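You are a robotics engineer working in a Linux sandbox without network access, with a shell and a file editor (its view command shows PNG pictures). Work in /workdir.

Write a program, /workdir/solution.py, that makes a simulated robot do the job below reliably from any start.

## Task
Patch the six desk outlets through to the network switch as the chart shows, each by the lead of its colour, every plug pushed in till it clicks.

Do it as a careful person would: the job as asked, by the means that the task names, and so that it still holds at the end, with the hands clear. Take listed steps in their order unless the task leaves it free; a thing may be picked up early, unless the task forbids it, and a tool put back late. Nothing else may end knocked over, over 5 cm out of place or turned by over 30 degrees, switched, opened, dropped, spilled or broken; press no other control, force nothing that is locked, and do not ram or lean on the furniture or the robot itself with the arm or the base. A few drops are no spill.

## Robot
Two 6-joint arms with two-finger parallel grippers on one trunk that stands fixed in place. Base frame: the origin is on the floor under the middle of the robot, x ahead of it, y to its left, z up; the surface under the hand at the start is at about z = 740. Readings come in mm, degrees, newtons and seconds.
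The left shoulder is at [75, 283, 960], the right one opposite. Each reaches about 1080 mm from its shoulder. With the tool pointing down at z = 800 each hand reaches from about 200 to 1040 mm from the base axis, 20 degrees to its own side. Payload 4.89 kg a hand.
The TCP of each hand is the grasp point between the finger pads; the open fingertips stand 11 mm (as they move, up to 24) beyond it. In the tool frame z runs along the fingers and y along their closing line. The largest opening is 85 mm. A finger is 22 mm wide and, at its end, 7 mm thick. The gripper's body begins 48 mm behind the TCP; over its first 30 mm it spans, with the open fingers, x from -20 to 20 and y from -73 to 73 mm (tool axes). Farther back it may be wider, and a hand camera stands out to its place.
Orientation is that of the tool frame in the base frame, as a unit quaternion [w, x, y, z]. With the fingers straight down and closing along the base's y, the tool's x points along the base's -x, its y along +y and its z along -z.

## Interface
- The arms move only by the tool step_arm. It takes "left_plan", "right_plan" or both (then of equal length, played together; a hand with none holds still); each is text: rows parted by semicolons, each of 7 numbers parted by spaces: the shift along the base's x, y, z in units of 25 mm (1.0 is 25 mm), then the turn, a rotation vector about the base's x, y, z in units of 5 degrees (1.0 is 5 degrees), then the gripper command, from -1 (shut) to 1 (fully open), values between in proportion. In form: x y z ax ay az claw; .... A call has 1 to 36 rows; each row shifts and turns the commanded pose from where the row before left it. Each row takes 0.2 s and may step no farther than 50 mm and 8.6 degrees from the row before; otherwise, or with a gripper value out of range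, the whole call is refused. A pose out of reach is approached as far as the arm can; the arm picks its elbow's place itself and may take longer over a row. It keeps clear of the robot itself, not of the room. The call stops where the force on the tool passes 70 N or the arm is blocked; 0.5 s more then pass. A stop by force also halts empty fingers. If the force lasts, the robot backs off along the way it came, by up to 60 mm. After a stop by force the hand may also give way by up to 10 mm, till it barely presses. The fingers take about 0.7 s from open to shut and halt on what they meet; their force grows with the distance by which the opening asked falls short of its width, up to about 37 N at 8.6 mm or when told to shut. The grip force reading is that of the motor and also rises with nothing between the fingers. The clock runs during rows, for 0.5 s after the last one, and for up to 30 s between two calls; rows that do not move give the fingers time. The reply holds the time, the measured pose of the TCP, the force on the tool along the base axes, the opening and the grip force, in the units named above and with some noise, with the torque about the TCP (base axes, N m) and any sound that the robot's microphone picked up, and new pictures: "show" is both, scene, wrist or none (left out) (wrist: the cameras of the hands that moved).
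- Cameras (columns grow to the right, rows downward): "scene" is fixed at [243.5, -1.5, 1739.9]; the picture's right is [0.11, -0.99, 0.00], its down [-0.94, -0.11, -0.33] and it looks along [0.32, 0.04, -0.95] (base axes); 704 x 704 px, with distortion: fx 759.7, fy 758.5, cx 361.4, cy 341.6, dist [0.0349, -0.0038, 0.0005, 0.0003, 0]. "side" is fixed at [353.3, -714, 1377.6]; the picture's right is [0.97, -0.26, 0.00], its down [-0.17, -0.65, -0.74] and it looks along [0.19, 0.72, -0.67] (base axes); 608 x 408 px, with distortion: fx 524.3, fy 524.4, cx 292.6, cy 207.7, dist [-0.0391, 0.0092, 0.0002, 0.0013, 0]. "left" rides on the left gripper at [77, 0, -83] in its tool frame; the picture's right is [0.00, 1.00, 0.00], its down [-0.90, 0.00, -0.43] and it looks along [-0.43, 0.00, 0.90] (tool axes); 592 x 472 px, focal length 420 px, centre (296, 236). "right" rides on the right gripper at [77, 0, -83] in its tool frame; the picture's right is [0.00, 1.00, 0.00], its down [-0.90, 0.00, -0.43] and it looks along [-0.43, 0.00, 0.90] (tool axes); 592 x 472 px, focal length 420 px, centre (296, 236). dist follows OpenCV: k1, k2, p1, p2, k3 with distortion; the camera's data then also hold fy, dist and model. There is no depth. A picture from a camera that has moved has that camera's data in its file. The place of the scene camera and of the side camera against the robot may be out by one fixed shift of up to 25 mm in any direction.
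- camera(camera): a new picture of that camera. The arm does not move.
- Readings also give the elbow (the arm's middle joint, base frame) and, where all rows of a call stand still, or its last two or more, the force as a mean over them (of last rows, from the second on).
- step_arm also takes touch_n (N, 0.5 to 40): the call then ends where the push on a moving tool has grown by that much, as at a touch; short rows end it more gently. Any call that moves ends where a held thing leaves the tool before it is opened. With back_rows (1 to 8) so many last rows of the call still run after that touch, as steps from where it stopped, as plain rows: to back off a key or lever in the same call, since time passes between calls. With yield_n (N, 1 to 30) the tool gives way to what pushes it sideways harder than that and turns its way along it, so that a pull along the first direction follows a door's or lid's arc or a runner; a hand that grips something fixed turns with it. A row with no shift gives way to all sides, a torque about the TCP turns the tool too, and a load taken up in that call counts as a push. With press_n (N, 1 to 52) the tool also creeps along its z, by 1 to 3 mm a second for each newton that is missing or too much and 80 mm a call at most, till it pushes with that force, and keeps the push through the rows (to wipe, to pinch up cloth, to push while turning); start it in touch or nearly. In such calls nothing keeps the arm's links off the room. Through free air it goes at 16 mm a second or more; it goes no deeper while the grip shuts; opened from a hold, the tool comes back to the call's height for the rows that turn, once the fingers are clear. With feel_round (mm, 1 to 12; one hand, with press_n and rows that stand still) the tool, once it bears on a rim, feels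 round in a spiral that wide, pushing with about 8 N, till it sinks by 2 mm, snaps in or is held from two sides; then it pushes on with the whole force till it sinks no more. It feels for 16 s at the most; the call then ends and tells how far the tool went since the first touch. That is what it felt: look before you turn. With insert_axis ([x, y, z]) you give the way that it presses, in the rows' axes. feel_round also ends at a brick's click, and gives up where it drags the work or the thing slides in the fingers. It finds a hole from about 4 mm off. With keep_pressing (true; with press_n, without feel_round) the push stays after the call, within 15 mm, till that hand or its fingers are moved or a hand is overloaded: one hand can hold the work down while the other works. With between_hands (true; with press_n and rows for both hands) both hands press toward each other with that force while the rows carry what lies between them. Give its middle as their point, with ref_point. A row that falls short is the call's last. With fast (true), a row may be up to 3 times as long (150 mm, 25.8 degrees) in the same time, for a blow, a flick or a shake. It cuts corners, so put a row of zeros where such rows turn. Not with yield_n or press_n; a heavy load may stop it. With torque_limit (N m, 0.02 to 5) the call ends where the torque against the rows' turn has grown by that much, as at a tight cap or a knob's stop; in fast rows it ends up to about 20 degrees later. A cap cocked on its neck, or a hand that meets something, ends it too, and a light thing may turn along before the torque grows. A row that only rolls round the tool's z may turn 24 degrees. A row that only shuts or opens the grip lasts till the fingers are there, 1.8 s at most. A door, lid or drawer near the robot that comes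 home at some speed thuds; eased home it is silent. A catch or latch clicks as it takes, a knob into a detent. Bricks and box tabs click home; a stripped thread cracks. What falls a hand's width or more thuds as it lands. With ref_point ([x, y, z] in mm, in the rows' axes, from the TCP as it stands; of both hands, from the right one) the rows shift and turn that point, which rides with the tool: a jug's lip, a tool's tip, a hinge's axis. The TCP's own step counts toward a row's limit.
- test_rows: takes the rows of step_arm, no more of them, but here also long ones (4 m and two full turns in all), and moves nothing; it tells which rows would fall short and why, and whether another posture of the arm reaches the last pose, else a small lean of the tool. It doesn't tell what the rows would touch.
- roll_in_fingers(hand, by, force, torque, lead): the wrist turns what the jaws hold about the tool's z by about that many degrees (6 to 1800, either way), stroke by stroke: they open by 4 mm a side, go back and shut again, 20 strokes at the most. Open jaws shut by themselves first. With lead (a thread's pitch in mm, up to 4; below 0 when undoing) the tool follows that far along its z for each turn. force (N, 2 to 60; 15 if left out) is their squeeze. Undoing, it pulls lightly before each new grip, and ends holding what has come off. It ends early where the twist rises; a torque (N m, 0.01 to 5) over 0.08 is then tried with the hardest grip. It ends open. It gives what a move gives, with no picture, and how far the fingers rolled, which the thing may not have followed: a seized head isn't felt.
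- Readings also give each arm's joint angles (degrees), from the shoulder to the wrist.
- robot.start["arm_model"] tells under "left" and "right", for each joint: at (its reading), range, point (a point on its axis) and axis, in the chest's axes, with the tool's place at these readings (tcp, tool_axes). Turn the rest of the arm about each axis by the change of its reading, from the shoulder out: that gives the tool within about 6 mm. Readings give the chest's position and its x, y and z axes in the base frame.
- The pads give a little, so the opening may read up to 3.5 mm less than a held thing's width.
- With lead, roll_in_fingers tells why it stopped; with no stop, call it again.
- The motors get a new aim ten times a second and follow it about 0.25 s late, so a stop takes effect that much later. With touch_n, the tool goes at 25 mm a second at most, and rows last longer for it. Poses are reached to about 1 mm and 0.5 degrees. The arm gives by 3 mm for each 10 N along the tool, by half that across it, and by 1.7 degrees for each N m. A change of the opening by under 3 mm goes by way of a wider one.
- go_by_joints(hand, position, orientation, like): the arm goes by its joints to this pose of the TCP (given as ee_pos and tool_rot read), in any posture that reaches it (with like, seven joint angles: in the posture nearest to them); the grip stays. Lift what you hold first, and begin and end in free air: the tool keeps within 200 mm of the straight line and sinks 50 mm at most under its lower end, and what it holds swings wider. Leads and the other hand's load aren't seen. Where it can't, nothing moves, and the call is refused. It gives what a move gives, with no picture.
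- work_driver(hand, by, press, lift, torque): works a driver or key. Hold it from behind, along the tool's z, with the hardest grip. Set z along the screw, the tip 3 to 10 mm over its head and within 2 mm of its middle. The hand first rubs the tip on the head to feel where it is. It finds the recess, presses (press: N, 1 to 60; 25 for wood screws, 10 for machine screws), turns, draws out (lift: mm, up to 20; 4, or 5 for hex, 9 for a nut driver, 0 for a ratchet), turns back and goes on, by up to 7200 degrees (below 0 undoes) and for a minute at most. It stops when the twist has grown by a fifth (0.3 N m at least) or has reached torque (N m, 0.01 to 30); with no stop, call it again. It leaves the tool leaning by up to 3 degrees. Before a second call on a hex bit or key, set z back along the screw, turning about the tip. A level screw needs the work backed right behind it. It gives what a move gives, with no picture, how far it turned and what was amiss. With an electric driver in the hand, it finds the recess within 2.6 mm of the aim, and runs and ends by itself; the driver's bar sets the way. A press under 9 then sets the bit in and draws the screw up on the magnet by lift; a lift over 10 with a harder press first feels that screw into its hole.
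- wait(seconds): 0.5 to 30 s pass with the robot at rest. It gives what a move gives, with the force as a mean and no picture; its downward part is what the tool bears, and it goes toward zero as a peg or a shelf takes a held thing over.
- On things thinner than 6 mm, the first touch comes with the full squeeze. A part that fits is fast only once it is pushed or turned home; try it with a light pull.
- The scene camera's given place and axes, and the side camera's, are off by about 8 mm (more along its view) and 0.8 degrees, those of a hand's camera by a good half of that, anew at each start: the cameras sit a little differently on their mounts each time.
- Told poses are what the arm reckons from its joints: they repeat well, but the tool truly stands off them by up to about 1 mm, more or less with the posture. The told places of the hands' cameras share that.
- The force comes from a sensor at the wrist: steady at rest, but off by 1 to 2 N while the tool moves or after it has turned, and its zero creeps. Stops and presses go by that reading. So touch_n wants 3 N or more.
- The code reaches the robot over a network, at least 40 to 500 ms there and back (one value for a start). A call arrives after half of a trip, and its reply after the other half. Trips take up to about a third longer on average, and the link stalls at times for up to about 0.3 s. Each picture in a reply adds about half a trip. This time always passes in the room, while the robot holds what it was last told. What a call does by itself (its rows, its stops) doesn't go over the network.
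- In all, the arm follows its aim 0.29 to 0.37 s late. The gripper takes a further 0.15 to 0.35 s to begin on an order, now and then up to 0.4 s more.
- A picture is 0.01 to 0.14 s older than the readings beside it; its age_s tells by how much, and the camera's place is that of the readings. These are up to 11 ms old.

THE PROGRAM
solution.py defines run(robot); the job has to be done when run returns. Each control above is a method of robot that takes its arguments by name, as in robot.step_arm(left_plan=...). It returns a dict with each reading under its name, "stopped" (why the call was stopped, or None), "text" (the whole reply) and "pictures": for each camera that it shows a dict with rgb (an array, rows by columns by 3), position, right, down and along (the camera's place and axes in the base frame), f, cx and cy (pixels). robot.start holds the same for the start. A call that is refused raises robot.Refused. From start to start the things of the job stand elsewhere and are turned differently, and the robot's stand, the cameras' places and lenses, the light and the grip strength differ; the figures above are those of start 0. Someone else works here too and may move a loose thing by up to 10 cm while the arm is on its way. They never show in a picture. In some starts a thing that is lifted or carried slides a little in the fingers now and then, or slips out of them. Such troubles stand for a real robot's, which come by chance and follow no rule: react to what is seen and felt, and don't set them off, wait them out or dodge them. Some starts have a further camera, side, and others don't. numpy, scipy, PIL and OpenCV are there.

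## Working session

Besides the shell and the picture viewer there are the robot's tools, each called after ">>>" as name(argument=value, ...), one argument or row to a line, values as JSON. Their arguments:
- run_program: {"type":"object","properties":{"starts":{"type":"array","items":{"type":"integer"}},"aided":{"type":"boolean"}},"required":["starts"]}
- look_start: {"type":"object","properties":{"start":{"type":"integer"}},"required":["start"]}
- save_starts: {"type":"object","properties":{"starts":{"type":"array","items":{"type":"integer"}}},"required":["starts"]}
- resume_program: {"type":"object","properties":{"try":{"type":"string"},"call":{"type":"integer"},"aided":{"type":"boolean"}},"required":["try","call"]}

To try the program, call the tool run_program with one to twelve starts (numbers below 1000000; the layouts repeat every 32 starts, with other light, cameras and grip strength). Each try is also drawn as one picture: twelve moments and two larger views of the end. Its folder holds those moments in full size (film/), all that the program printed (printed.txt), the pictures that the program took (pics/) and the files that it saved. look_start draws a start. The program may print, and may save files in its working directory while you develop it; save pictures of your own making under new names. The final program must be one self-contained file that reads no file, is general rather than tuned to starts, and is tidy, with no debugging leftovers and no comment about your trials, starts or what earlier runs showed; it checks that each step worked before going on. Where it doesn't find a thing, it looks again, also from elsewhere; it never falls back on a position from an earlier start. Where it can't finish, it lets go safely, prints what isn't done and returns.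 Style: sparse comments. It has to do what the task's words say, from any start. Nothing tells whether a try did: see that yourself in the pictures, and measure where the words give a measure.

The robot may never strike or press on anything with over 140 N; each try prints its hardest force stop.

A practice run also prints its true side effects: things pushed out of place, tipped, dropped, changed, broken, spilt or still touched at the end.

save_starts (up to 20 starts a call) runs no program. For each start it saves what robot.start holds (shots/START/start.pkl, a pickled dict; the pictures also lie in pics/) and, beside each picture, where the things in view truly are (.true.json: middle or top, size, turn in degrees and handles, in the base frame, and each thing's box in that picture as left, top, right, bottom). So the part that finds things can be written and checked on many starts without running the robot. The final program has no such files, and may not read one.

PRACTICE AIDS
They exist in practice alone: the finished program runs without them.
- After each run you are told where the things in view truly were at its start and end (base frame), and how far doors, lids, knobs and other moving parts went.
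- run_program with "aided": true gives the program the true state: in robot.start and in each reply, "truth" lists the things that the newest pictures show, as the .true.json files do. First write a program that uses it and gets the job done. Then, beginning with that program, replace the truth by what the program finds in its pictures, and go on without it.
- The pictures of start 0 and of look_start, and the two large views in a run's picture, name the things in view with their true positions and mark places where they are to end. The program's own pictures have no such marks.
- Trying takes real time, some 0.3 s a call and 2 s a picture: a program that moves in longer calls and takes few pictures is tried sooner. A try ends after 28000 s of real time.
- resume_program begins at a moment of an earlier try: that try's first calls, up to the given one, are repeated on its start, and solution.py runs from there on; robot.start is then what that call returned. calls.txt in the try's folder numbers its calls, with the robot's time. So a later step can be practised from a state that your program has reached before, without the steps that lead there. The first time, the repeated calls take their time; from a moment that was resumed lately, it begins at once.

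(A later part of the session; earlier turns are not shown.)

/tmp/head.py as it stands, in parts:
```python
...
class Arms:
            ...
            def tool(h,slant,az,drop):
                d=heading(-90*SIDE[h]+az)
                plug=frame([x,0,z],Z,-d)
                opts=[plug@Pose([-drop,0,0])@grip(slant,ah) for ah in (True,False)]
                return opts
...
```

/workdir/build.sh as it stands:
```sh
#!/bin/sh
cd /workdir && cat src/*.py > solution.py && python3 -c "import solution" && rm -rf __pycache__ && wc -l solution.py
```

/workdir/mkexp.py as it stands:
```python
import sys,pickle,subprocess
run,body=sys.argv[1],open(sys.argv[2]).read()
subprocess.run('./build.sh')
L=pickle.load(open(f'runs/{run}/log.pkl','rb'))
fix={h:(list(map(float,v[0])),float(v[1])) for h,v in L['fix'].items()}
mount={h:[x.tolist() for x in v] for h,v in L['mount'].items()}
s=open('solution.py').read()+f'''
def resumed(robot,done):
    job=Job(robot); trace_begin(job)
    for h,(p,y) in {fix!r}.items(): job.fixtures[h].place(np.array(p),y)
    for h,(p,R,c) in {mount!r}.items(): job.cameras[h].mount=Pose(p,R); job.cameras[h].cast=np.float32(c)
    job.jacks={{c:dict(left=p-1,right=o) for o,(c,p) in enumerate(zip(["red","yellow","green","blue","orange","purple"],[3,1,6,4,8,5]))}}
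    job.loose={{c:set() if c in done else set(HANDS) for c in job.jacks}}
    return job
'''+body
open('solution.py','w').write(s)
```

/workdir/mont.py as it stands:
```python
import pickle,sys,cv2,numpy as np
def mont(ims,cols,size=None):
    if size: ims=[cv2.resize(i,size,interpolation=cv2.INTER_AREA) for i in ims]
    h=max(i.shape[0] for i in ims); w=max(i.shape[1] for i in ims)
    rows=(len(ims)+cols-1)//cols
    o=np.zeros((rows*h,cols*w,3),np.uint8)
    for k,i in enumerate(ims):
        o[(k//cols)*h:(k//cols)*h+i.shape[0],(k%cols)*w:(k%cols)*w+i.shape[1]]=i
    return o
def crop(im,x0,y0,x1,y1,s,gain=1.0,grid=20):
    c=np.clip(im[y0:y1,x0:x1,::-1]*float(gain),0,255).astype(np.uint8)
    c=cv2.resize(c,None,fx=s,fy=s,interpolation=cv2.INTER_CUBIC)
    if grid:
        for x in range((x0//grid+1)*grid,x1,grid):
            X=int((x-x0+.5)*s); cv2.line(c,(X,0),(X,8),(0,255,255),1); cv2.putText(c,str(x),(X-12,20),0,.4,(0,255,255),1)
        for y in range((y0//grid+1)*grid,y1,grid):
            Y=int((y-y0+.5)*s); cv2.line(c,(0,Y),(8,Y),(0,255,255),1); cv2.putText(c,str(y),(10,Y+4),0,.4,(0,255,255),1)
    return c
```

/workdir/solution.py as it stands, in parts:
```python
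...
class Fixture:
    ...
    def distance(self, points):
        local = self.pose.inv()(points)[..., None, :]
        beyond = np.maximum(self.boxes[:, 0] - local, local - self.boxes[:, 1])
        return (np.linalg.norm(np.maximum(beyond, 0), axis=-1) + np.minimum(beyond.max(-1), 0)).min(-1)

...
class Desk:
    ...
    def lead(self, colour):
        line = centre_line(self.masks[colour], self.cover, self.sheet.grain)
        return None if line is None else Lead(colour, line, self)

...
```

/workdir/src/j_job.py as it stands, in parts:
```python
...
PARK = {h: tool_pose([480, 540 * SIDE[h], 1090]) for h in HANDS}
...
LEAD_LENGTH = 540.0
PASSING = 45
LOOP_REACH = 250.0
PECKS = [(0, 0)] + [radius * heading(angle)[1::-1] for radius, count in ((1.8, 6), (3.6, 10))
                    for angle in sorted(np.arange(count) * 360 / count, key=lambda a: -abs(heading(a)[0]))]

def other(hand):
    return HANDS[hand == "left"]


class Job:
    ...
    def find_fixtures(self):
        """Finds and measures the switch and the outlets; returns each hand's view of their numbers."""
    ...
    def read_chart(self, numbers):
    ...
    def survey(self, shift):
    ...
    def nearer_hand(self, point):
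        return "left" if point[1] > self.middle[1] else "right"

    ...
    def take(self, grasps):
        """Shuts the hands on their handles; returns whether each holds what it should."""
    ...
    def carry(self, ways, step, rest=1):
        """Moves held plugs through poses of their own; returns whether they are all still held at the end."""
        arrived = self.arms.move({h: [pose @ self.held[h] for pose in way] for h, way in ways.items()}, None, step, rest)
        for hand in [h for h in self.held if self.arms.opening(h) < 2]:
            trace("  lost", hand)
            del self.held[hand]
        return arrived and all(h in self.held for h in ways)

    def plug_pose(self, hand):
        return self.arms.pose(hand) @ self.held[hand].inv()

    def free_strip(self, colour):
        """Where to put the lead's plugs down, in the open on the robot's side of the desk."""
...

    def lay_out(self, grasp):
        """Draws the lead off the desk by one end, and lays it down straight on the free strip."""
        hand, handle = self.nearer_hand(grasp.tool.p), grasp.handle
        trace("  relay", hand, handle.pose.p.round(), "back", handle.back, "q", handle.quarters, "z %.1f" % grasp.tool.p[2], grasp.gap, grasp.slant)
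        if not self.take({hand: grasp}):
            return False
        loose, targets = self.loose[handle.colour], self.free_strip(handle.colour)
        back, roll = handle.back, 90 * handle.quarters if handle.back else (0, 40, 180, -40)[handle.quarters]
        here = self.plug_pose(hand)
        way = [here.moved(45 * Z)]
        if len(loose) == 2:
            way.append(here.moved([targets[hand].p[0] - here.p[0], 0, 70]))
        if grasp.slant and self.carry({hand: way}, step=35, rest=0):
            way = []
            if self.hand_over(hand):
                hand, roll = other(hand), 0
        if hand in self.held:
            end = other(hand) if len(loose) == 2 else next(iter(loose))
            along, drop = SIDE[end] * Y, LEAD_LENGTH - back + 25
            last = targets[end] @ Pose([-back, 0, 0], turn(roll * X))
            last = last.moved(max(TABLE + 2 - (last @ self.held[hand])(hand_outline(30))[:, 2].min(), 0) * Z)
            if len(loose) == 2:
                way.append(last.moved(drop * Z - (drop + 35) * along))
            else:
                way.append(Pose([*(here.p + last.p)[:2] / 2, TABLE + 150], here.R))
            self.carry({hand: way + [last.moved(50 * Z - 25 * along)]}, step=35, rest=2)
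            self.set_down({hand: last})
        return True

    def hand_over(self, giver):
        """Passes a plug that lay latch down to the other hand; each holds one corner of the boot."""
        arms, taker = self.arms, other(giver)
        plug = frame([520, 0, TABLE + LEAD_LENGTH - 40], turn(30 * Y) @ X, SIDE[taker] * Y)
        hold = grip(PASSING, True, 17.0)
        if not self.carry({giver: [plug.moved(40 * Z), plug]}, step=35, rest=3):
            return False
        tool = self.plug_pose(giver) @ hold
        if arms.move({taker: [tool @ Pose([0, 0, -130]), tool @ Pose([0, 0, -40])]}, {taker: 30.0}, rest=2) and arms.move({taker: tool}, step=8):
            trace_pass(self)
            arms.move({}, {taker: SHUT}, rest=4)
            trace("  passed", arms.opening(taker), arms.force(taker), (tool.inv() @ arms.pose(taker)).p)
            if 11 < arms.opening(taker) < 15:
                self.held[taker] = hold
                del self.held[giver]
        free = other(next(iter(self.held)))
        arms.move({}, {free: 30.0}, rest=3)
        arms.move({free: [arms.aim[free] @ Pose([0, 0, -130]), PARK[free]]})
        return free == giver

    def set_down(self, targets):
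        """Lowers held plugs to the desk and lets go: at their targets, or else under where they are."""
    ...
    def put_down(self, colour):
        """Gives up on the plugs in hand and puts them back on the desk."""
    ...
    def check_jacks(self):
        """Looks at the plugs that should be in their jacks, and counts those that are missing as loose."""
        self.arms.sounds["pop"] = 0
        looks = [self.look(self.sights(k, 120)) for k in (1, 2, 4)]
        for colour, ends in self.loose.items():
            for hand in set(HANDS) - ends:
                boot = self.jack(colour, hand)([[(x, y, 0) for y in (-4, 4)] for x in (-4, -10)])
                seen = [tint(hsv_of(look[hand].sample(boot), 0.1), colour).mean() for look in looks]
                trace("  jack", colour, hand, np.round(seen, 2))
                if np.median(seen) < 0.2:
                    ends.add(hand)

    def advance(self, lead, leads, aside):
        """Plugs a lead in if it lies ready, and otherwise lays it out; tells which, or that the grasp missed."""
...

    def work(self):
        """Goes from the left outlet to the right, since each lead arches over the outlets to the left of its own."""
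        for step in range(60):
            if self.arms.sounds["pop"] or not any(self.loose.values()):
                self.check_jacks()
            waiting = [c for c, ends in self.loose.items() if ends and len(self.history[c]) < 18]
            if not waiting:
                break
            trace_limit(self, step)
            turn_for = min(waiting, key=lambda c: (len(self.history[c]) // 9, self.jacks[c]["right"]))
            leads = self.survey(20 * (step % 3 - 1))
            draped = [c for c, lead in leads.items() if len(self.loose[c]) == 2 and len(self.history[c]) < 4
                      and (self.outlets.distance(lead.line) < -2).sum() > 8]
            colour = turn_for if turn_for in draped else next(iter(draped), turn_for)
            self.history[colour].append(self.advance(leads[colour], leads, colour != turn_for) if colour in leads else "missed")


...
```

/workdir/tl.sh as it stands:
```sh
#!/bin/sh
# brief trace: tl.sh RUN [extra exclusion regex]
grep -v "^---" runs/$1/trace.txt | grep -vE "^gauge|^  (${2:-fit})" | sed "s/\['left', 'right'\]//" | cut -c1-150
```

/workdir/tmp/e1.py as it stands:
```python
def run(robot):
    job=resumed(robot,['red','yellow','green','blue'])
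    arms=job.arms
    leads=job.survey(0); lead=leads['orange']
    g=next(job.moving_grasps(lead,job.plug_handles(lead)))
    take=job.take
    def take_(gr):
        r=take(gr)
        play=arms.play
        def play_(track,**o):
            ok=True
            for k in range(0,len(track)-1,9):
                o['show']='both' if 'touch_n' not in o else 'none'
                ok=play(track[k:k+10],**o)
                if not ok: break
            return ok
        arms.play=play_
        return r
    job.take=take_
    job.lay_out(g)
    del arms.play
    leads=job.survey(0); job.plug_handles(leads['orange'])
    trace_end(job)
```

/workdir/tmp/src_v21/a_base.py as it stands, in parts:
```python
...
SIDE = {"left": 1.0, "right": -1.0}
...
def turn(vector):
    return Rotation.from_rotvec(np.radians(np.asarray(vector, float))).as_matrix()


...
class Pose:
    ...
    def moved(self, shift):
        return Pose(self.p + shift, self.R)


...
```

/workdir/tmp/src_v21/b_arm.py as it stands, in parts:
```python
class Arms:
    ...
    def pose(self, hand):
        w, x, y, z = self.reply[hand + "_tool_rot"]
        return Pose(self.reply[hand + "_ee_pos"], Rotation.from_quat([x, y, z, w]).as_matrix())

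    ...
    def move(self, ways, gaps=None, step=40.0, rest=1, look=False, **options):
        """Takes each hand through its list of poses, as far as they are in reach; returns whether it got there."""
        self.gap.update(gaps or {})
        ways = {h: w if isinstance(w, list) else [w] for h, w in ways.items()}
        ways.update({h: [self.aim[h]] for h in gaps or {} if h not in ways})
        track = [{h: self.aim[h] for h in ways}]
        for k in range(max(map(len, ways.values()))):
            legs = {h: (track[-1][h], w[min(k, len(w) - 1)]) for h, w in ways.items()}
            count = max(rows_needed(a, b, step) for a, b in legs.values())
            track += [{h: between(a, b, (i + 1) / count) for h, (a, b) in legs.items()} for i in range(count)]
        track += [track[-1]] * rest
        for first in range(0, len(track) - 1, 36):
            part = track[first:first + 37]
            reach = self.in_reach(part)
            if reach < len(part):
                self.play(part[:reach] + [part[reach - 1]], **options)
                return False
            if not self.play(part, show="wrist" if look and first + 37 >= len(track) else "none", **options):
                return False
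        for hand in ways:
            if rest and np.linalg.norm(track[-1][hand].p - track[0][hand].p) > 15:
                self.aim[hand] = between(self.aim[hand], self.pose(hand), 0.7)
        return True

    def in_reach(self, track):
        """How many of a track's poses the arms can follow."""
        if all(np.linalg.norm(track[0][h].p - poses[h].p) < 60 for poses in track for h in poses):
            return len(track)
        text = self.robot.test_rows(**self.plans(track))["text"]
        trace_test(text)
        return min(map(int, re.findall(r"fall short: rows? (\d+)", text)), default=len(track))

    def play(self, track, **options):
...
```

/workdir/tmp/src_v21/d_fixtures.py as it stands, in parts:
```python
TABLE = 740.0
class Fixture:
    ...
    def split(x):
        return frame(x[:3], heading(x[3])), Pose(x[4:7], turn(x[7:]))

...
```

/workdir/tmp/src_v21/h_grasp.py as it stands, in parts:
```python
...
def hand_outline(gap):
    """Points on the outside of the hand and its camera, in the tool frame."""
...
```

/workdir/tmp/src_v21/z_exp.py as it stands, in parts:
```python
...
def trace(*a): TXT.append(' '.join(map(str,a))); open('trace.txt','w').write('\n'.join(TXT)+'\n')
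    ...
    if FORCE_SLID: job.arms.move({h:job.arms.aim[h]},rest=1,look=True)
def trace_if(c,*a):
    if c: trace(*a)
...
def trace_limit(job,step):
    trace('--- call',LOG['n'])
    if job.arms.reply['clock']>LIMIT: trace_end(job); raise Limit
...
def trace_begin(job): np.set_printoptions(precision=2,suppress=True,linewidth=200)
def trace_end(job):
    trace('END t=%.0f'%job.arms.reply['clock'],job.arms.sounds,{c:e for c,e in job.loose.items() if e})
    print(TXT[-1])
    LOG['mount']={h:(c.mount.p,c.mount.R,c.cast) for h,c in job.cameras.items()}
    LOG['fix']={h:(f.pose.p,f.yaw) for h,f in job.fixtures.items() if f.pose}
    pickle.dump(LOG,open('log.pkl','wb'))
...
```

View /workdir/tmp/a.png

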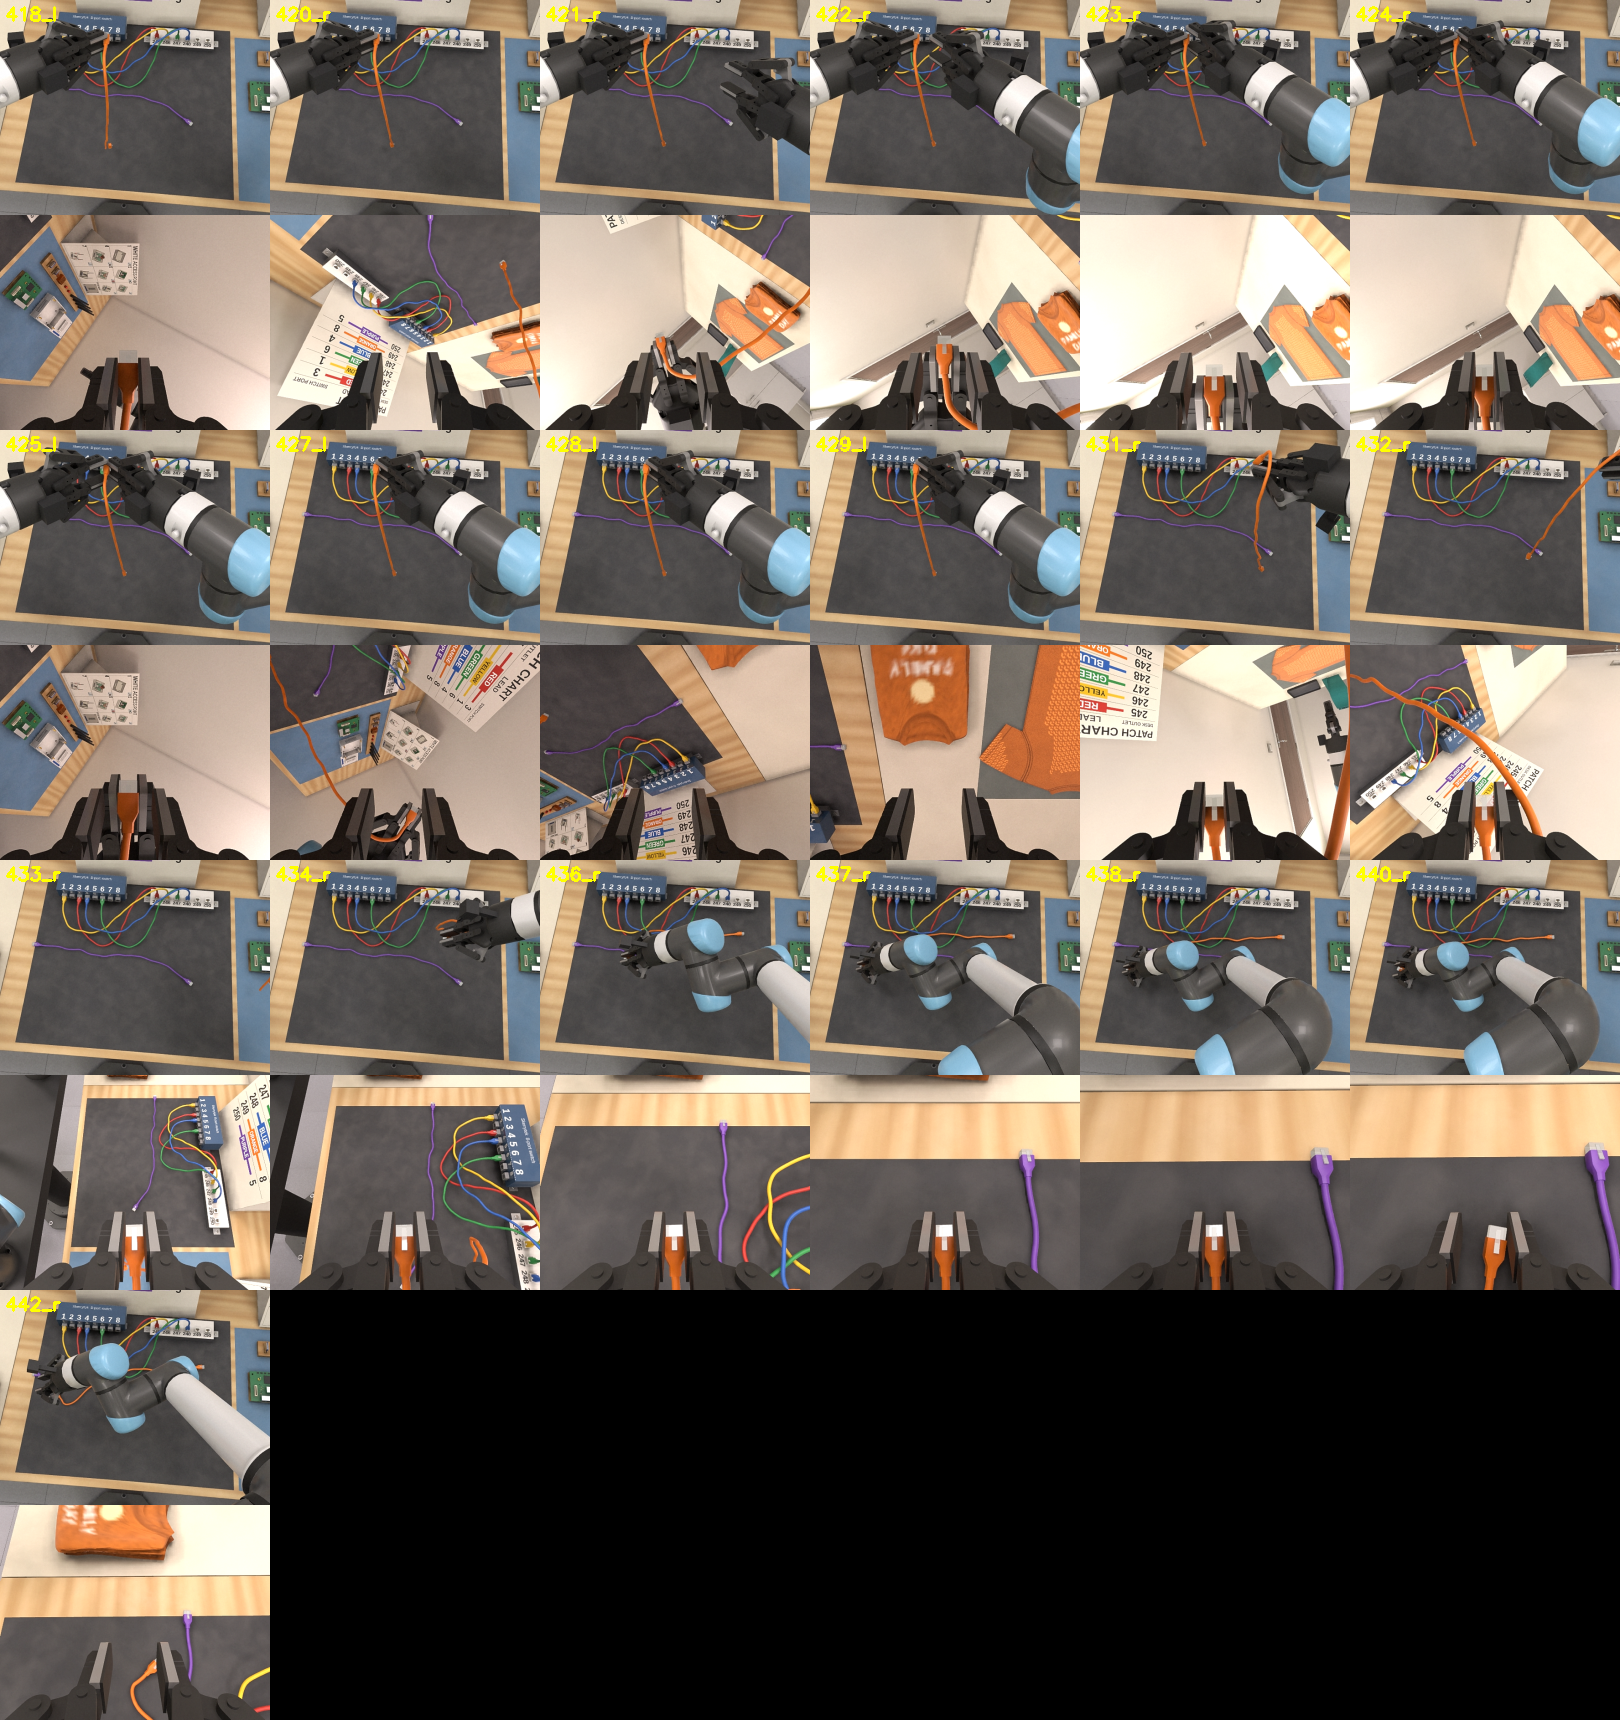

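```bash
cd /workdir && python3 - <<'EOF'
s=open('src/j_job.py').read()
a=s.index("    def lay_out("); b=s.index("    def hand_over(")
s=s[:a]+'''    def lay_out(self, grasp):
        """Draws the lead off the desk by one end, and lays it down straight on the free strip, latch up if it can."""
        hand, handle = self.nearer_hand(grasp.tool.p), grasp.handle
        trace("  relay", hand, handle.pose.p.round(), "back", handle.back, "q", handle.quarters, "z %.1f" % grasp.tool.p[2], grasp.gap, grasp.slant)
        if not self.take({hand: grasp}):
            return False
        loose, targets = self.loose[handle.colour], self.free_strip(handle.colour)
        end = other(hand) if len(loose) == 2 else next(iter(loose))
        roll = 90 * handle.quarters if handle.back else (0, 40, 180, -40)[handle.quarters]
        along, drop = SIDE[end] * Y, LEAD_LENGTH - handle.back + 25
        here = self.plug_pose(hand)
        way = [here.moved(45 * Z)]
        if len(loose) == 2:
            way.append(here.moved([targets[hand].p[0] - here.p[0], 0, 70]))
        if grasp.slant and self.carry({hand: way}, step=35, rest=0):
            way = []
            if self.hand_over(hand):
                hand, roll = end, 0
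                way = [Pose(targets[end].p + 90 * X + (drop - 45) * Z - drop * along, self.plug_pose(hand).R)]
        if hand in self.held:
            last = targets[end] @ Pose([-handle.back, 0, 0], turn(roll * X))
            last = last.moved(max(TABLE + 2 - (last @ self.held[hand])(hand_outline(30))[:, 2].min(), 0) * Z)
            if len(loose) < 2:
                way.append(Pose([*(here.p + last.p)[:2] / 2, TABLE + 150], here.R))
            elif hand != end:
                way.append(last.moved(drop * Z - (drop + 35) * along))
            self.carry({hand: way + [last.moved(50 * Z - 25 * along)]}, step=35, rest=2)
            self.set_down({hand: last})
        return True

'''+s[b:]
open('src/j_job.py','w').write(s)
EOF
python3 mkexp.py 019_start46 tmp/e1.py
```

```text
1297 solution.py
```

>>> resume_program(
  try="019_start46",
  call=351,
)

```text
start 46: the program ran to its end; ended at 804 s after 47 calls; force stops 0; side effects: none; picture: runs/024_start46/film.png
truly, at the start (base frame, mm): patch lead middle [686.0, -84.0, 743.0]; patch plug middle [709.0, 179.0, 745.0], turned 180.0 degrees; patch plug middle [643.0, -345.0, 745.0], turned -9.0 degrees; patch lead middle [494.0, -90.0, 743.0]; patch plug middle [465.0, 173.0, 745.0], turned -174.0 degrees; patch plug middle [524.0, -354.0, 745.0], turned 6.0 degrees; patch lead middle [708.0, -4.0, 747.0]; patch plug middle [728.0, 259.0, 745.0], turned -175.0 degrees; patch plug middle [643.0, -258.0, 747.0], turned -23.0 degrees; patch lead middle [656.0, -87.0, 745.0]; patch plug middle [607.0, 172.0, 745.0], turned -168.0 degrees; patch plug middle [706.0, -346.0, 746.0], turned 17.0 degrees; patch lead middle [667.0, -14.0, 746.0]; patch plug middle [668.0, 251.0,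 745.0], turned -179.0 degrees; patch plug middle [676.0, -277.0, 747.0], turned 8.0 degrees; patch lead middle [569.0, 24.0, 743.0]
truly, at the end (base frame, mm): patch lead middle [685.0, 39.0, 790.0]; patch plug middle [784.0, -97.0, 787.0], turned -91.0 degrees; patch plug middle [747.0, 165.0, 787.0], turned 86.0 degrees; patch lead middle [702.0, 48.0, 801.0]; patch plug middle [747.0, 216.0, 787.0], turned 90.0 degrees; patch plug middle [784.0, -132.0, 787.0], turned -90.0 degrees; patch lead middle [685.0, -43.0, 790.0]; patch plug middle [784.0, -167.0, 787.0], turned -90.0 degrees; patch plug middle [747.0, 86.0, 787.0], turned 90.0 degrees; patch lead middle [704.0, -30.0, 810.0]; patch plug middle [747.0, 138.0, 787.0], turned 91.0 degrees; patch plug middle [783.0, -202.0, 787.0], turned -90.0 degrees; patch lead middle [407.0, -65.0, 743.0]; patch plug middle [467.0, 147.0, 745.0], turned 123.0 degrees; patch plug middle [502.0, -289.0, 746.0], turned 10.0 degrees; patch lead middle [568.0, 31.0, 743.0]
END t=804 {'snap': 0, 'pop': 0} {'orange': {'right', 'left'}, 'purple': {'right', 'left'}}
```

>>> resume_program(
  try="019_start46",
  call=291,
)

```text
start 46: the program ran to its end; ended at 636 s after 33 calls; force stops 0; side effects: none; picture: runs/025_start46/film.png
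truly, at the start (base frame, mm): patch lead middle [686.0, -84.0, 743.0]; patch plug middle [709.0, 179.0, 745.0], turned 180.0 degrees; patch plug middle [643.0, -345.0, 745.0], turned -9.0 degrees; patch lead middle [494.0, -90.0, 743.0]; patch plug middle [465.0, 173.0, 745.0], turned -174.0 degrees; patch plug middle [524.0, -354.0, 745.0], turned 6.0 degrees; patch lead middle [708.0, -4.0, 747.0]; patch plug middle [728.0, 259.0, 745.0], turned -175.0 degrees; patch plug middle [643.0, -258.0, 747.0], turned -23.0 degrees; patch lead middle [656.0, -87.0, 745.0]; patch plug middle [607.0, 172.0, 745.0], turned -168.0 degrees; patch plug middle [706.0, -346.0, 746.0], turned 17.0 degrees; patch lead middle [667.0, -14.0, 746.0]; patch plug middle [668.0, 251.0, 745.0], turned -179.0 degrees; patch plug middle [676.0, -277.0, 747.0], turned 8.0 degrees; patch lead middle [569.0, 24.0, 743.0]
truly, at the end (base frame, mm): patch lead middle [685.0, 39.0, 790.0]; patch plug middle [784.0, -97.0, 787.0], turned -91.0 degrees; patch plug middle [747.0, 165.0, 787.0], turned 86.0 degrees; patch lead middle [702.0, 48.0, 801.0]; patch plug middle [747.0, 216.0, 787.0], turned 90.0 degrees; patch plug middle [784.0, -132.0, 787.0], turned -90.0 degrees; patch lead middle [685.0, -43.0, 790.0]; patch plug middle [784.0, -167.0, 787.0], turned -90.0 degrees; patch plug middle [747.0, 86.0, 787.0], turned 90.0 degrees; patch lead middle [704.0, -30.0, 810.0]; patch plug middle [747.0, 138.0, 787.0], turned 91.0 degrees; patch plug middle [783.0, -202.0, 787.0], turned -90.0 degrees; patch lead middle [499.0, -23.0, 746.0]; patch plug middle [503.0, 242.0, 745.0], turned 177.0 degrees; patch plug middle [504.0, -287.0, 747.0], turned 9.0 degrees; patch lead middle [569.0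, 31.0, 743.0]
END t=636 {'snap': 0, 'pop': 0} {'orange': {'left', 'right'}, 'purple': {'left', 'right'}}
```

```bash
cd /workdir && ./tl.sh 024_start46 "xx"; ./tl.sh 025_start46 "xx"; python3 - <<'EOF'
import cv2,glob,numpy as np
from mont import mont
ims=[]
for r,n in (('024',8),('025',6)):
    fs=sorted(glob.glob(f'runs/{r}_start46/pics/*_scene.png'))[-n:]
    ims+=[cv2.resize(cv2.imread(f)[130:640,30:670],(320,255),interpolation=cv2.INTER_AREA) for f in fs]
    ims.append(cv2.resize(cv2.imread(sorted(glob.glob(f'runs/{r}_start46/desk*'))[-1])[:, 100:950],(320,255),interpolation=cv2.INTER_AREA))
cv2.imwrite('tmp/a.png',mont(ims,4))
EOF
```

```text
  fit orange [492.5 236.7 745.8  93.4  -1.3   2.8] [61, 46, 10, 43]
  fit orange [ 504.2 -286.9  745.3 -115.9   -0.8    1.5] [61, 55, 13, 58]
  relay left [492. 237. 745.] back 0.0 q 2 z 765.5 27.7 45
  at [0.  0.4 0.3]
  shut [(13.7, 38.9)]
  passed 13.7 [-1.5 -1.5  0.2] [ 0.52 -0.17  0.11]
  fit orange [473.2 151.  745.2  33.5  -0.6   1.9] [14, 104, 73, 99]
  fit orange [ 503.1 -294.9  746.6  -79.8   -2.7    7.3] [15, 113, 78, 109]
END t=804 {'snap': 0, 'pop': 0} {'orange': {'right', 'left'}, 'purple': {'right', 'left'}}
  fit orange [500.6 238.7 746.3  90.8   1.4  -1.4] [123, 23, 60, 12]
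  fit orange [ 521.1 -288.5  746.2 -111.8    2.9    0.2] [131, 11, 61, 23]
  relay left [500. 239. 747.] back 0.0 q 3 z 766.2 25.0 0
  at [ 0.6 -0.7 -0.2]
  shut [(10.8, 38.9)]
  ! test 24 left hand would fall short: row 2 (row 2: the arm would meet the other arm; short by 21.0 mm and 0.0 degrees; another posture of the arm r
  fit orange [504.2 249.7 744.8  87.4  -0.8  -1.9] [15, 101, 67, 103]
  fit orange [ 505.  -292.7  745.4  -79.8    9.1    2. ] [15, 105, 70, 97]
END t=636 {'snap': 0, 'pop': 0} {'orange': {'left', 'right'}, 'purple': {'left', 'right'}}
```

View /workdir/tmp/a.png

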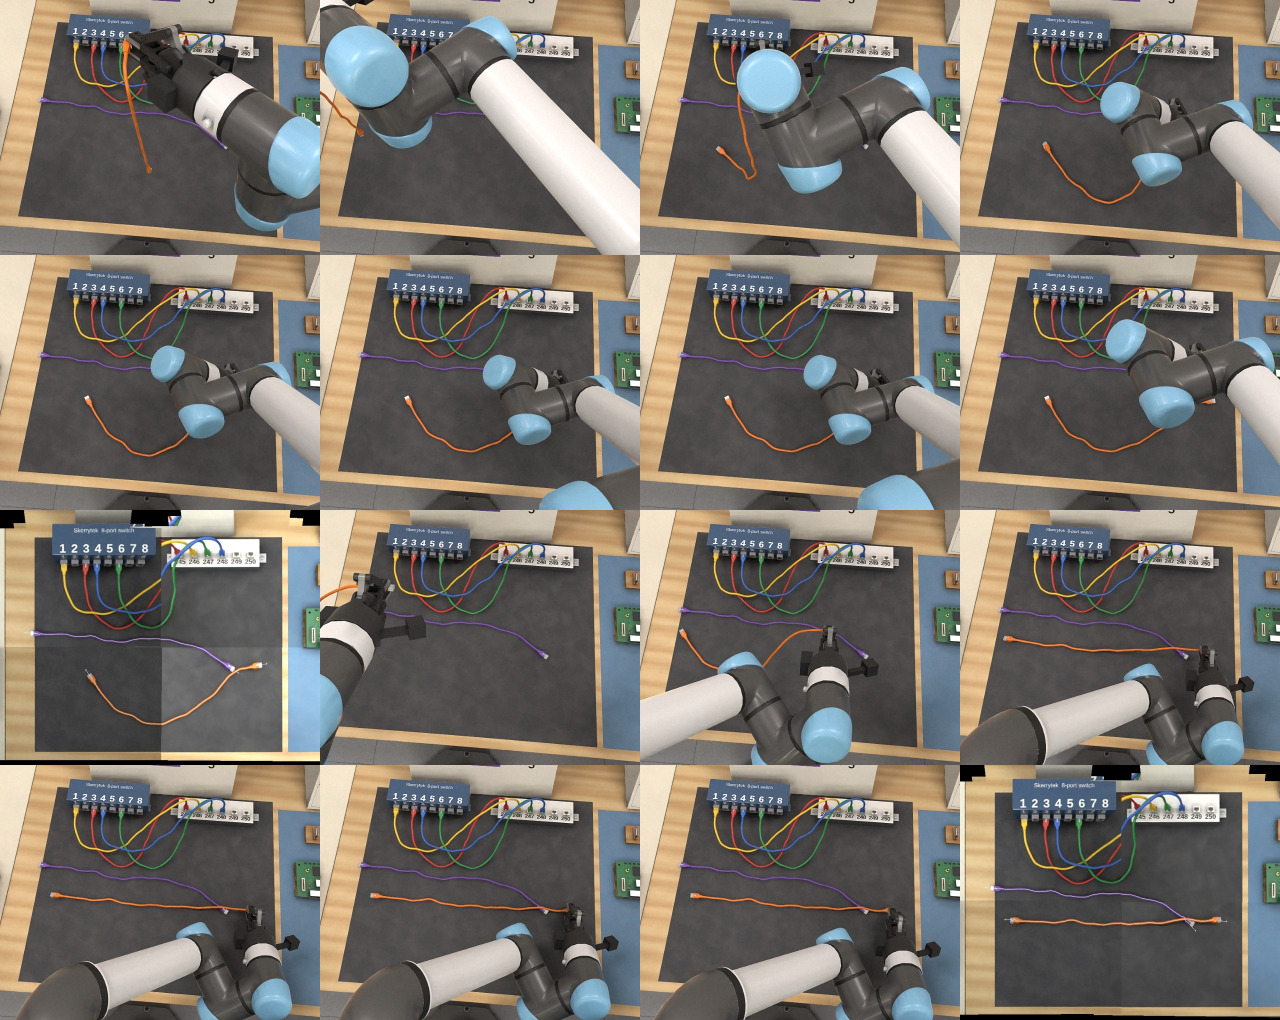

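```bash
cd /workdir && python3 - <<'EOF'
import pickle,glob,numpy as np
f=sorted(glob.glob('shots/*/start.pkl'))[0]
s=pickle.load(open(f,'rb'))
m=s['arm_model']['left']
for k,v in m.items():
    if isinstance(v,list) and isinstance(v[0],dict):
        for j in v: print(j)
    else: print(k,v)
EOF
head -30 kin0.py
```

```text
at [-6.16, 17.93, 0.0, 80.13, 98.08, 89.96, -6.16]
range [[-170.0, 170.0], [-95.0, 112.0], [0.0, 0.0], [2.0, 164.0], [-66.0, 273.0], [-170.0, 170.0], [-175.0, 175.0]]
point [[60.0, 420.0, 0.0], [74.8, 282.8, 0.0], [74.8, 282.8, 0.0], [190.9, 427.1, 404.3], [576.8, 468.7, 349.4], [590.4, 342.5, 349.4], [689.8, 353.1, 249.4]]
axis [[0.0, 0.0, -1.0], [-0.1073, 0.9942, 0.0], [0.0, 0.0, 0.0], [-0.1073, 0.9942, 0.0], [0.1073, -0.9942, 0.0], [0.9942, 0.1073, 0.0003], [-0.0003, 0.0007, 1.0]]
slides [False, False, False, False, False, False, False]
tcp [689.9, 353.0, 107.4]
tool_axes [[-1.0, 0.0, -0.0003], [0.0, 1.0, -0.0007], [0.0003, -0.0007, -1.0]]
from lib0 import *
from scipy.optimize import least_squares
np.set_printoptions(precision=1,suppress=True,linewidth=200)
class Kin:
    def __init__(s,start,h):
        m=start['arm_model'][h]; s.at=np.array(m['at']); s.rng=np.array(m['range']); s.pt=np.array(m['point'])+start['chest position']; s.ax=np.array(m['axis']); s.tcp=np.array(m['tcp'])+start['chest position']; s.R=np.array(m['tool_axes']).T
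    def fk(s,q):
        R=np.eye(3);t=np.zeros(3);pts=[]
        for i in range(7):
            pts.append(R@s.pt[i]+t)
            r=Rot.from_rotvec(s.ax[i]*np.radians(q[i]-s.at[i])).as_matrix()
            t=R@(s.pt[i]-r@s.pt[i])+t; R=R@r
        return R@s.tcp+t,R@s.R,np.array(pts)
    def ik(s,p,R,q0):
        def f(q):
            a,b,_=s.fk(q); return np.r_[a-p,200*Rot.from_matrix(b@R.T).as_rotvec(),q[2]]
        r=least_squares(f,q0); return r.x,np.linalg.norm(r.fun)
    def path(s,poses,q=None):
        q=s.at.copy() if q is None else q
        for p1,R1 in poses:
            p0,R0_,_=s.fk(q); w=Rot.from_matrix(R1@R0_.T).as_rotvec()
            for t in np.linspace(0,1,8)[1:]:
                q,e=s.ik(p0+(np.array(p1)-p0)*t,Rot.from_rotvec(w*t).as_matrix()@R0_,q)
            print(p1,q,round(e,1),'wrist',s.fk(q)[2][4:6].round(0).tolist())
        return q
```

```bash
cd /workdir && for s in 35 41 43 44; do echo == $s; ./tl.sh 019_start$s "at|fit|jack" | grep -B5 -A8 "lost" | cut -c1-130; done
```

```text
== 35
t=438 purple    
  patch grasp left 27.7 True
  relay right [ 516. -416.  745.] back 0.0 q 0 z 764.8 27.7 0
  shut [(13.6, 34.0)]
  ! call 263 stopped in row 9 (right hand): the held thing left the tool; the commanded pose is now the measured one []
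  lost right
t=467 purple    
  patch grasp left 27.7 True
  relay right [ 494. -419.  745.] back 0.0 q 0 z 764.8 27.7 0
  shut [(13.6, 34.2)]
t=513 purple    
  shut [(13.6, 34.1), (13.6, 33.8)]
  in hand [ 0.3  0.3 -0.5 -6.6 -0.6] 21
  in hand [ 0.1 -0.3 -0.4 -5.4 -0.9] 38
== 41
  relay right [ 645. -290.  745.] back 0.0 q 0 z 764.8 27.7 0
  shut [(13.7, 32.1)]
t=199 green    
  shut [(13.7, 31.9), (13.7, 31.3)]
  ! call 126 stopped in row 19 (left hand): the held thing left the tool; the commanded pose is now the measured one ['heard: thud
  lost left
t=248 green    
  patch grasp left 27.7 True
  relay right [ 391. -296.  745.] back 0.0 q 0 z 764.8 27.7 0
  shut [(13.7, 31.6)]
t=293 green    
  shut [(13.7, 31.5), (13.7, 31.9)]
  in hand [ 0.   0.2 -0.8 -5.5 -1.1] 58
  in hand [ 0.1  0.6 -1.4 -2.3 -0.5] 43
== 43
  relay right [ 686. -262.  745.] back 0.0 q 0 z 764.8 27.7 0
  shut [(13.7, 26.1)]
t=489 orange    
  shut [(13.7, 25.6), (13.7, 25.5)]
  ! call 277 stopped in row 9 (right hand): the held thing left the tool; the commanded pose is now the measured one []
  lost right
t=537 orange    
  shut [(13.7, 25.4), (13.7, 26.1)]
  in hand [ 0.8  0.2  0.7 -3.4 -0.3] 13
  in hand [-1.  -0.   0.2 -5.3  0. ] 54
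  push left -7.4:3 -6.2:8 -5.0:12 -3.9:16 -0.8:15 snap
  seated orange left [-0.6  0.1  0.9] [-16.   3.   4.]
  push right -7.3:3 -6.6:6 -6.0:9 -5.1:12 -3.9:15 -1.2:14 snap
  seated orange right [-0.3 -0.4  1.5] [-20.  -4.   3.]
== 44
t=37 red  buried  
  relay right [ 487. -309.  745.] back 0.0 q 0 z 764.8 27.7 0
  shut [(13.7, 26.9)]
  ! call 25 stopped in row 9 (right hand): the held thing left the tool; the commanded pose is now the measured one []
  lost right
t=72 red    
  patch grasp left None False
  relay right [ 426. -304.  745.] back 0.0 q 0 z 764.8 27.7 0
  shut [(13.7, 26.6)]
t=126 red    
  shut [(13.7, 26.5), (13.7, 26.9)]
  in hand [-0.1 -0.2  0.3 -0.1 -0.4] 30
  in hand [-1.3  0.5  0.8 -4.2 -0.1] 45
```

```bash
cd /workdir && cat runs/019_*/trace.txt runs/018_*/trace.txt | grep "  jack" | python3 -c "
import sys,re,numpy as np
rows=[(l.split()[1],l.split()[2],np.array(re.findall(r'[\d.]+',l.split('[')[1]),float)) for l in sys.stdin]
print(len(rows))
for r in sorted(rows,key=lambda r:r[2].max())[:8]: print(r)
print()
for r in sorted(rows,key=lambda r:np.median(r[2]))[:6]: print(r)
"; grep -h "pop\|thud" runs/01[5-9]_*/trace.txt | grep -v END | cut -c1-200; cat runs/019_start34/printed.txt; head -c 1500 runs/019_start34/calls.txt
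```

```text
108
('red', 'right', array([0.75, 0.25, 0.5 ]))
('green', 'right', array([0.75, 0.  , 0.5 ]))
('green', 'right', array([0.75, 0.  , 0.25]))
('red', 'right', array([0.5 , 0.17, 0.86]))
('green', 'right', array([0.97, 0.2 , 0.5 ]))
('red', 'right', array([0.5 , 0.42, 0.97]))
('red', 'left', array([1., 1., 1.]))
('orange', 'right', array([1., 1., 0.]))

('green', 'right', array([0.25, 0.  , 1.  ]))
('red', 'right', array([0.25, 0.  , 1.  ]))
('green', 'right', array([0.25, 0.  , 1.  ]))
('red', 'right', array([0.25, 0.  , 1.  ]))
('green', 'right', array([0.75, 0.  , 0.25]))
('red', 'right', array([0.41, 0.  , 1.  ]))
  ! call 126 stopped in row 19 (left hand): the held thing left the tool; the commanded pose is now the measured one ['heard: thud']
END t=664 {'snap': 12, 'pop': 0} {}
1 0.1 s test_rows
2 2.4 s step_arm
3 2.9 s test_rows
4 5.0 s step_arm
5 5.1 s test_rows
6 6.8 s step_arm
7 9.9 s step_arm
8 13.1 s step_arm
9 16.3 s step_arm
10 17.8 s test_rows
11 21.5 s step_arm
12 22.7 s test_rows
13 25.4 s step_arm
14 25.6 s test_rows
15 28.1 s step_arm
16 31.1 s test_rows
17 34.8 s step_arm
18 35.0 s test_rows
19 37.1 s step_arm
20 38.0 s test_rows
21 44.1 s step_arm
22 46.2 s step_arm
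23 48.5 s step_arm
24 48.6 s test_rows
25 56.5 s step_arm
26 56.6 s test_rows
27 61.1 s step_arm
28 62.7 s step_arm
29 63.8 s step_arm
30 65.9 s step_arm
31 66.0 s test_rows
32 68.5 s step_arm
33 68.6 s test_rows
34 72.5 s step_arm
35 72.7 s test_rows
36 75.2 s step_arm
37 78.3 s test_rows
38 82.0 s step_arm
39 82.2 s test_rows
40 84.3 s step_arm
41 85.4 s test_rows
42 88.4 s step_arm
43 90.5 s step_arm
44 92.6 s step_arm
45 94.9 s step_arm
46 95.0 s test_rows
47 101.7 s step_arm
48 103.1 s step_arm
49 104.9 s step_arm
50 106.0 s step_arm
51 106.9 s step_arm
52 107.8 s step_arm
53 108.7 s step_arm
54 109.7 s step_arm
55 110.6 s step_arm
56 111.5 s step_arm
57 113.4 s step_arm
58 113.5 s test_rows
59 115.6 s step_arm
60 117.1 s step_arm
61 118.2 s step_arm
62 119.1 s step_arm
63 120.0 s step_arm
64 121.0 s step_arm
65 121.9 s step_arm
66 122.8 s step_arm
67 123.7 s step_arm
68 124.7 s step_arm
69 126.6 s step_arm
70 126.6 s test_rows
71 129.0 s step_arm
72 129.0 s test_rows
73 131.6 s step_arm
74 131.9 s test_rows
75 134.4 s step_arm
76 137.3 s test_rows
77 141.0 s step_arm
```

```bash
cd /workdir && python3 - <<'EOF'
s=open('src/j_job.py').read()
def rep(a,b):
    global s
    assert s.count(a)==1,a
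    s=s.replace(a,b)
rep('''                way = [Pose(targets[end].p + 90 * X + (drop - 45) * Z - drop * along, self.plug_pose(hand).R)]
''','''                way = [Pose(targets[end].p + 130 * X + (drop - 45) * Z - drop * along, self.plug_pose(hand).R),
                       targets[end].moved(30 * X + 0.6 * drop * (Z - along))]
''')
rep("if np.median(seen) < 0.2:","if max(seen) < 0.4:")
a=s.index("    def work(self):")
s=s[:a]+'''    def next_lead(self, waiting, leads):
        """Goes from the left outlet to the right, since each lead arches over the outlets to the left of its own.

        A loose lead that lies on the outlets comes first, to be laid aside."""
        due = min(waiting, key=lambda c: (len(self.history[c]) // 9, self.jacks[c]["right"]))
        draped = [c for c, lead in leads.items() if len(self.loose[c]) == 2 and len(self.history[c]) < 4
                  and (self.outlets.distance(lead.line) < -2).sum() > 8]
        return (draped[0], True) if draped and due not in draped else (due, False)

    def work(self):
        for step in range(70):
            if self.arms.sounds["pop"] or not any(self.loose.values()):
                self.check_jacks()
            waiting = [c for c, ends in self.loose.items() if ends and len(self.history[c]) < 18]
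            if not waiting:
                break
            trace_limit(self, step)
            colour, outcome = waiting[0], "missed"
            try:
                leads = self.survey(20 * (step % 3 - 1))
                colour, aside = self.next_lead(waiting, leads)
                if colour in leads:
                    outcome = self.advance(leads[colour], leads, aside)
            except MISREADINGS as error:
                print("A look at the leads was of no use:", error)
                trace_error()
                self.put_down(colour)
            self.history[colour].append(outcome)

    def finish(self):
        """Puts down whatever is still held, takes the hands clear and tells what is not done."""
        self.set_down({h: Pose([*self.plug_pose(h).p[:2], TABLE + 7], self.plug_pose(h).R) for h in self.held})
        self.arms.move(PARK)
        for colour, ends in self.loose.items():
            for hand in sorted(ends):
                print("Not done: the %s lead is not plugged into %s." % (colour, "the switch" if hand == "left" else "its outlet"))
        if self.loose and not any(self.loose.values()):
            print("All six leads are patched, and every plug has clicked in.")


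def run(robot):
    job = Job(robot)
    trace_begin(job)
    try:
        numbers = job.find_fixtures()
        if not numbers:
            print("Nothing is patched: the switch and the outlets were not found.")
        elif not job.read_chart(numbers):
            print("Nothing is patched: the chart could not be read.")
        else:
            job.work()
    except MISREADINGS as error:
        print("Stopped, since the pictures could not be read:", error)
        trace_error()
    job.finish()
    trace_end(job)
'''
rep("LOOP_REACH = 250.0\n","LOOP_REACH = 250.0\nMISREADINGS = (ValueError, IndexError, np.linalg.LinAlgError, cv2.error)\n")
open('src/j_job.py','w').write(s)

s=open('src/b_arm.py').read()
rep('''        for first in range(0, len(track) - 1, 36):
            part = track[first:first + 37]
            reach = self.in_reach(part)
            if reach < len(part):
                self.play(part[:reach] + [part[reach - 1]], **options)
                return False
            if not self.play(part, show="wrist" if look and first + 37 >= len(track) else "none", **options):
                return False
''','''        for first in range(0, len(track) - 1, 36):
            part = track[first:first + 37]
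            try:
                reach = self.in_reach(part)
                if reach < len(part):
                    self.play(part[:reach] + [part[reach - 1]], **options)
                    return False
                if not self.play(part, show="wrist" if look and first + 37 >= len(track) else "none", **options):
                    return False
            except self.robot.Refused as refusal:
                print("A move was refused:", refusal)
                return False
''')
open('src/b_arm.py','w').write(s)
z=open('src/z_exp.py').read()
z=z.replace('def trace_if(','''def trace_error():
    import traceback; trace('  ! ERROR',traceback.format_exc())
def trace_if(''')
open('src/z_exp.py','w').write(z)
EOF
./build.sh; grep -n "LIMIT=\|FORCE_SLID=" solution.py; python3 -c "import ast;ast.parse(open('/workdir/solution.py').read())"
```

```text
1329 solution.py
1278:FORCE_SLID=False
1292:LIMIT=1600
```

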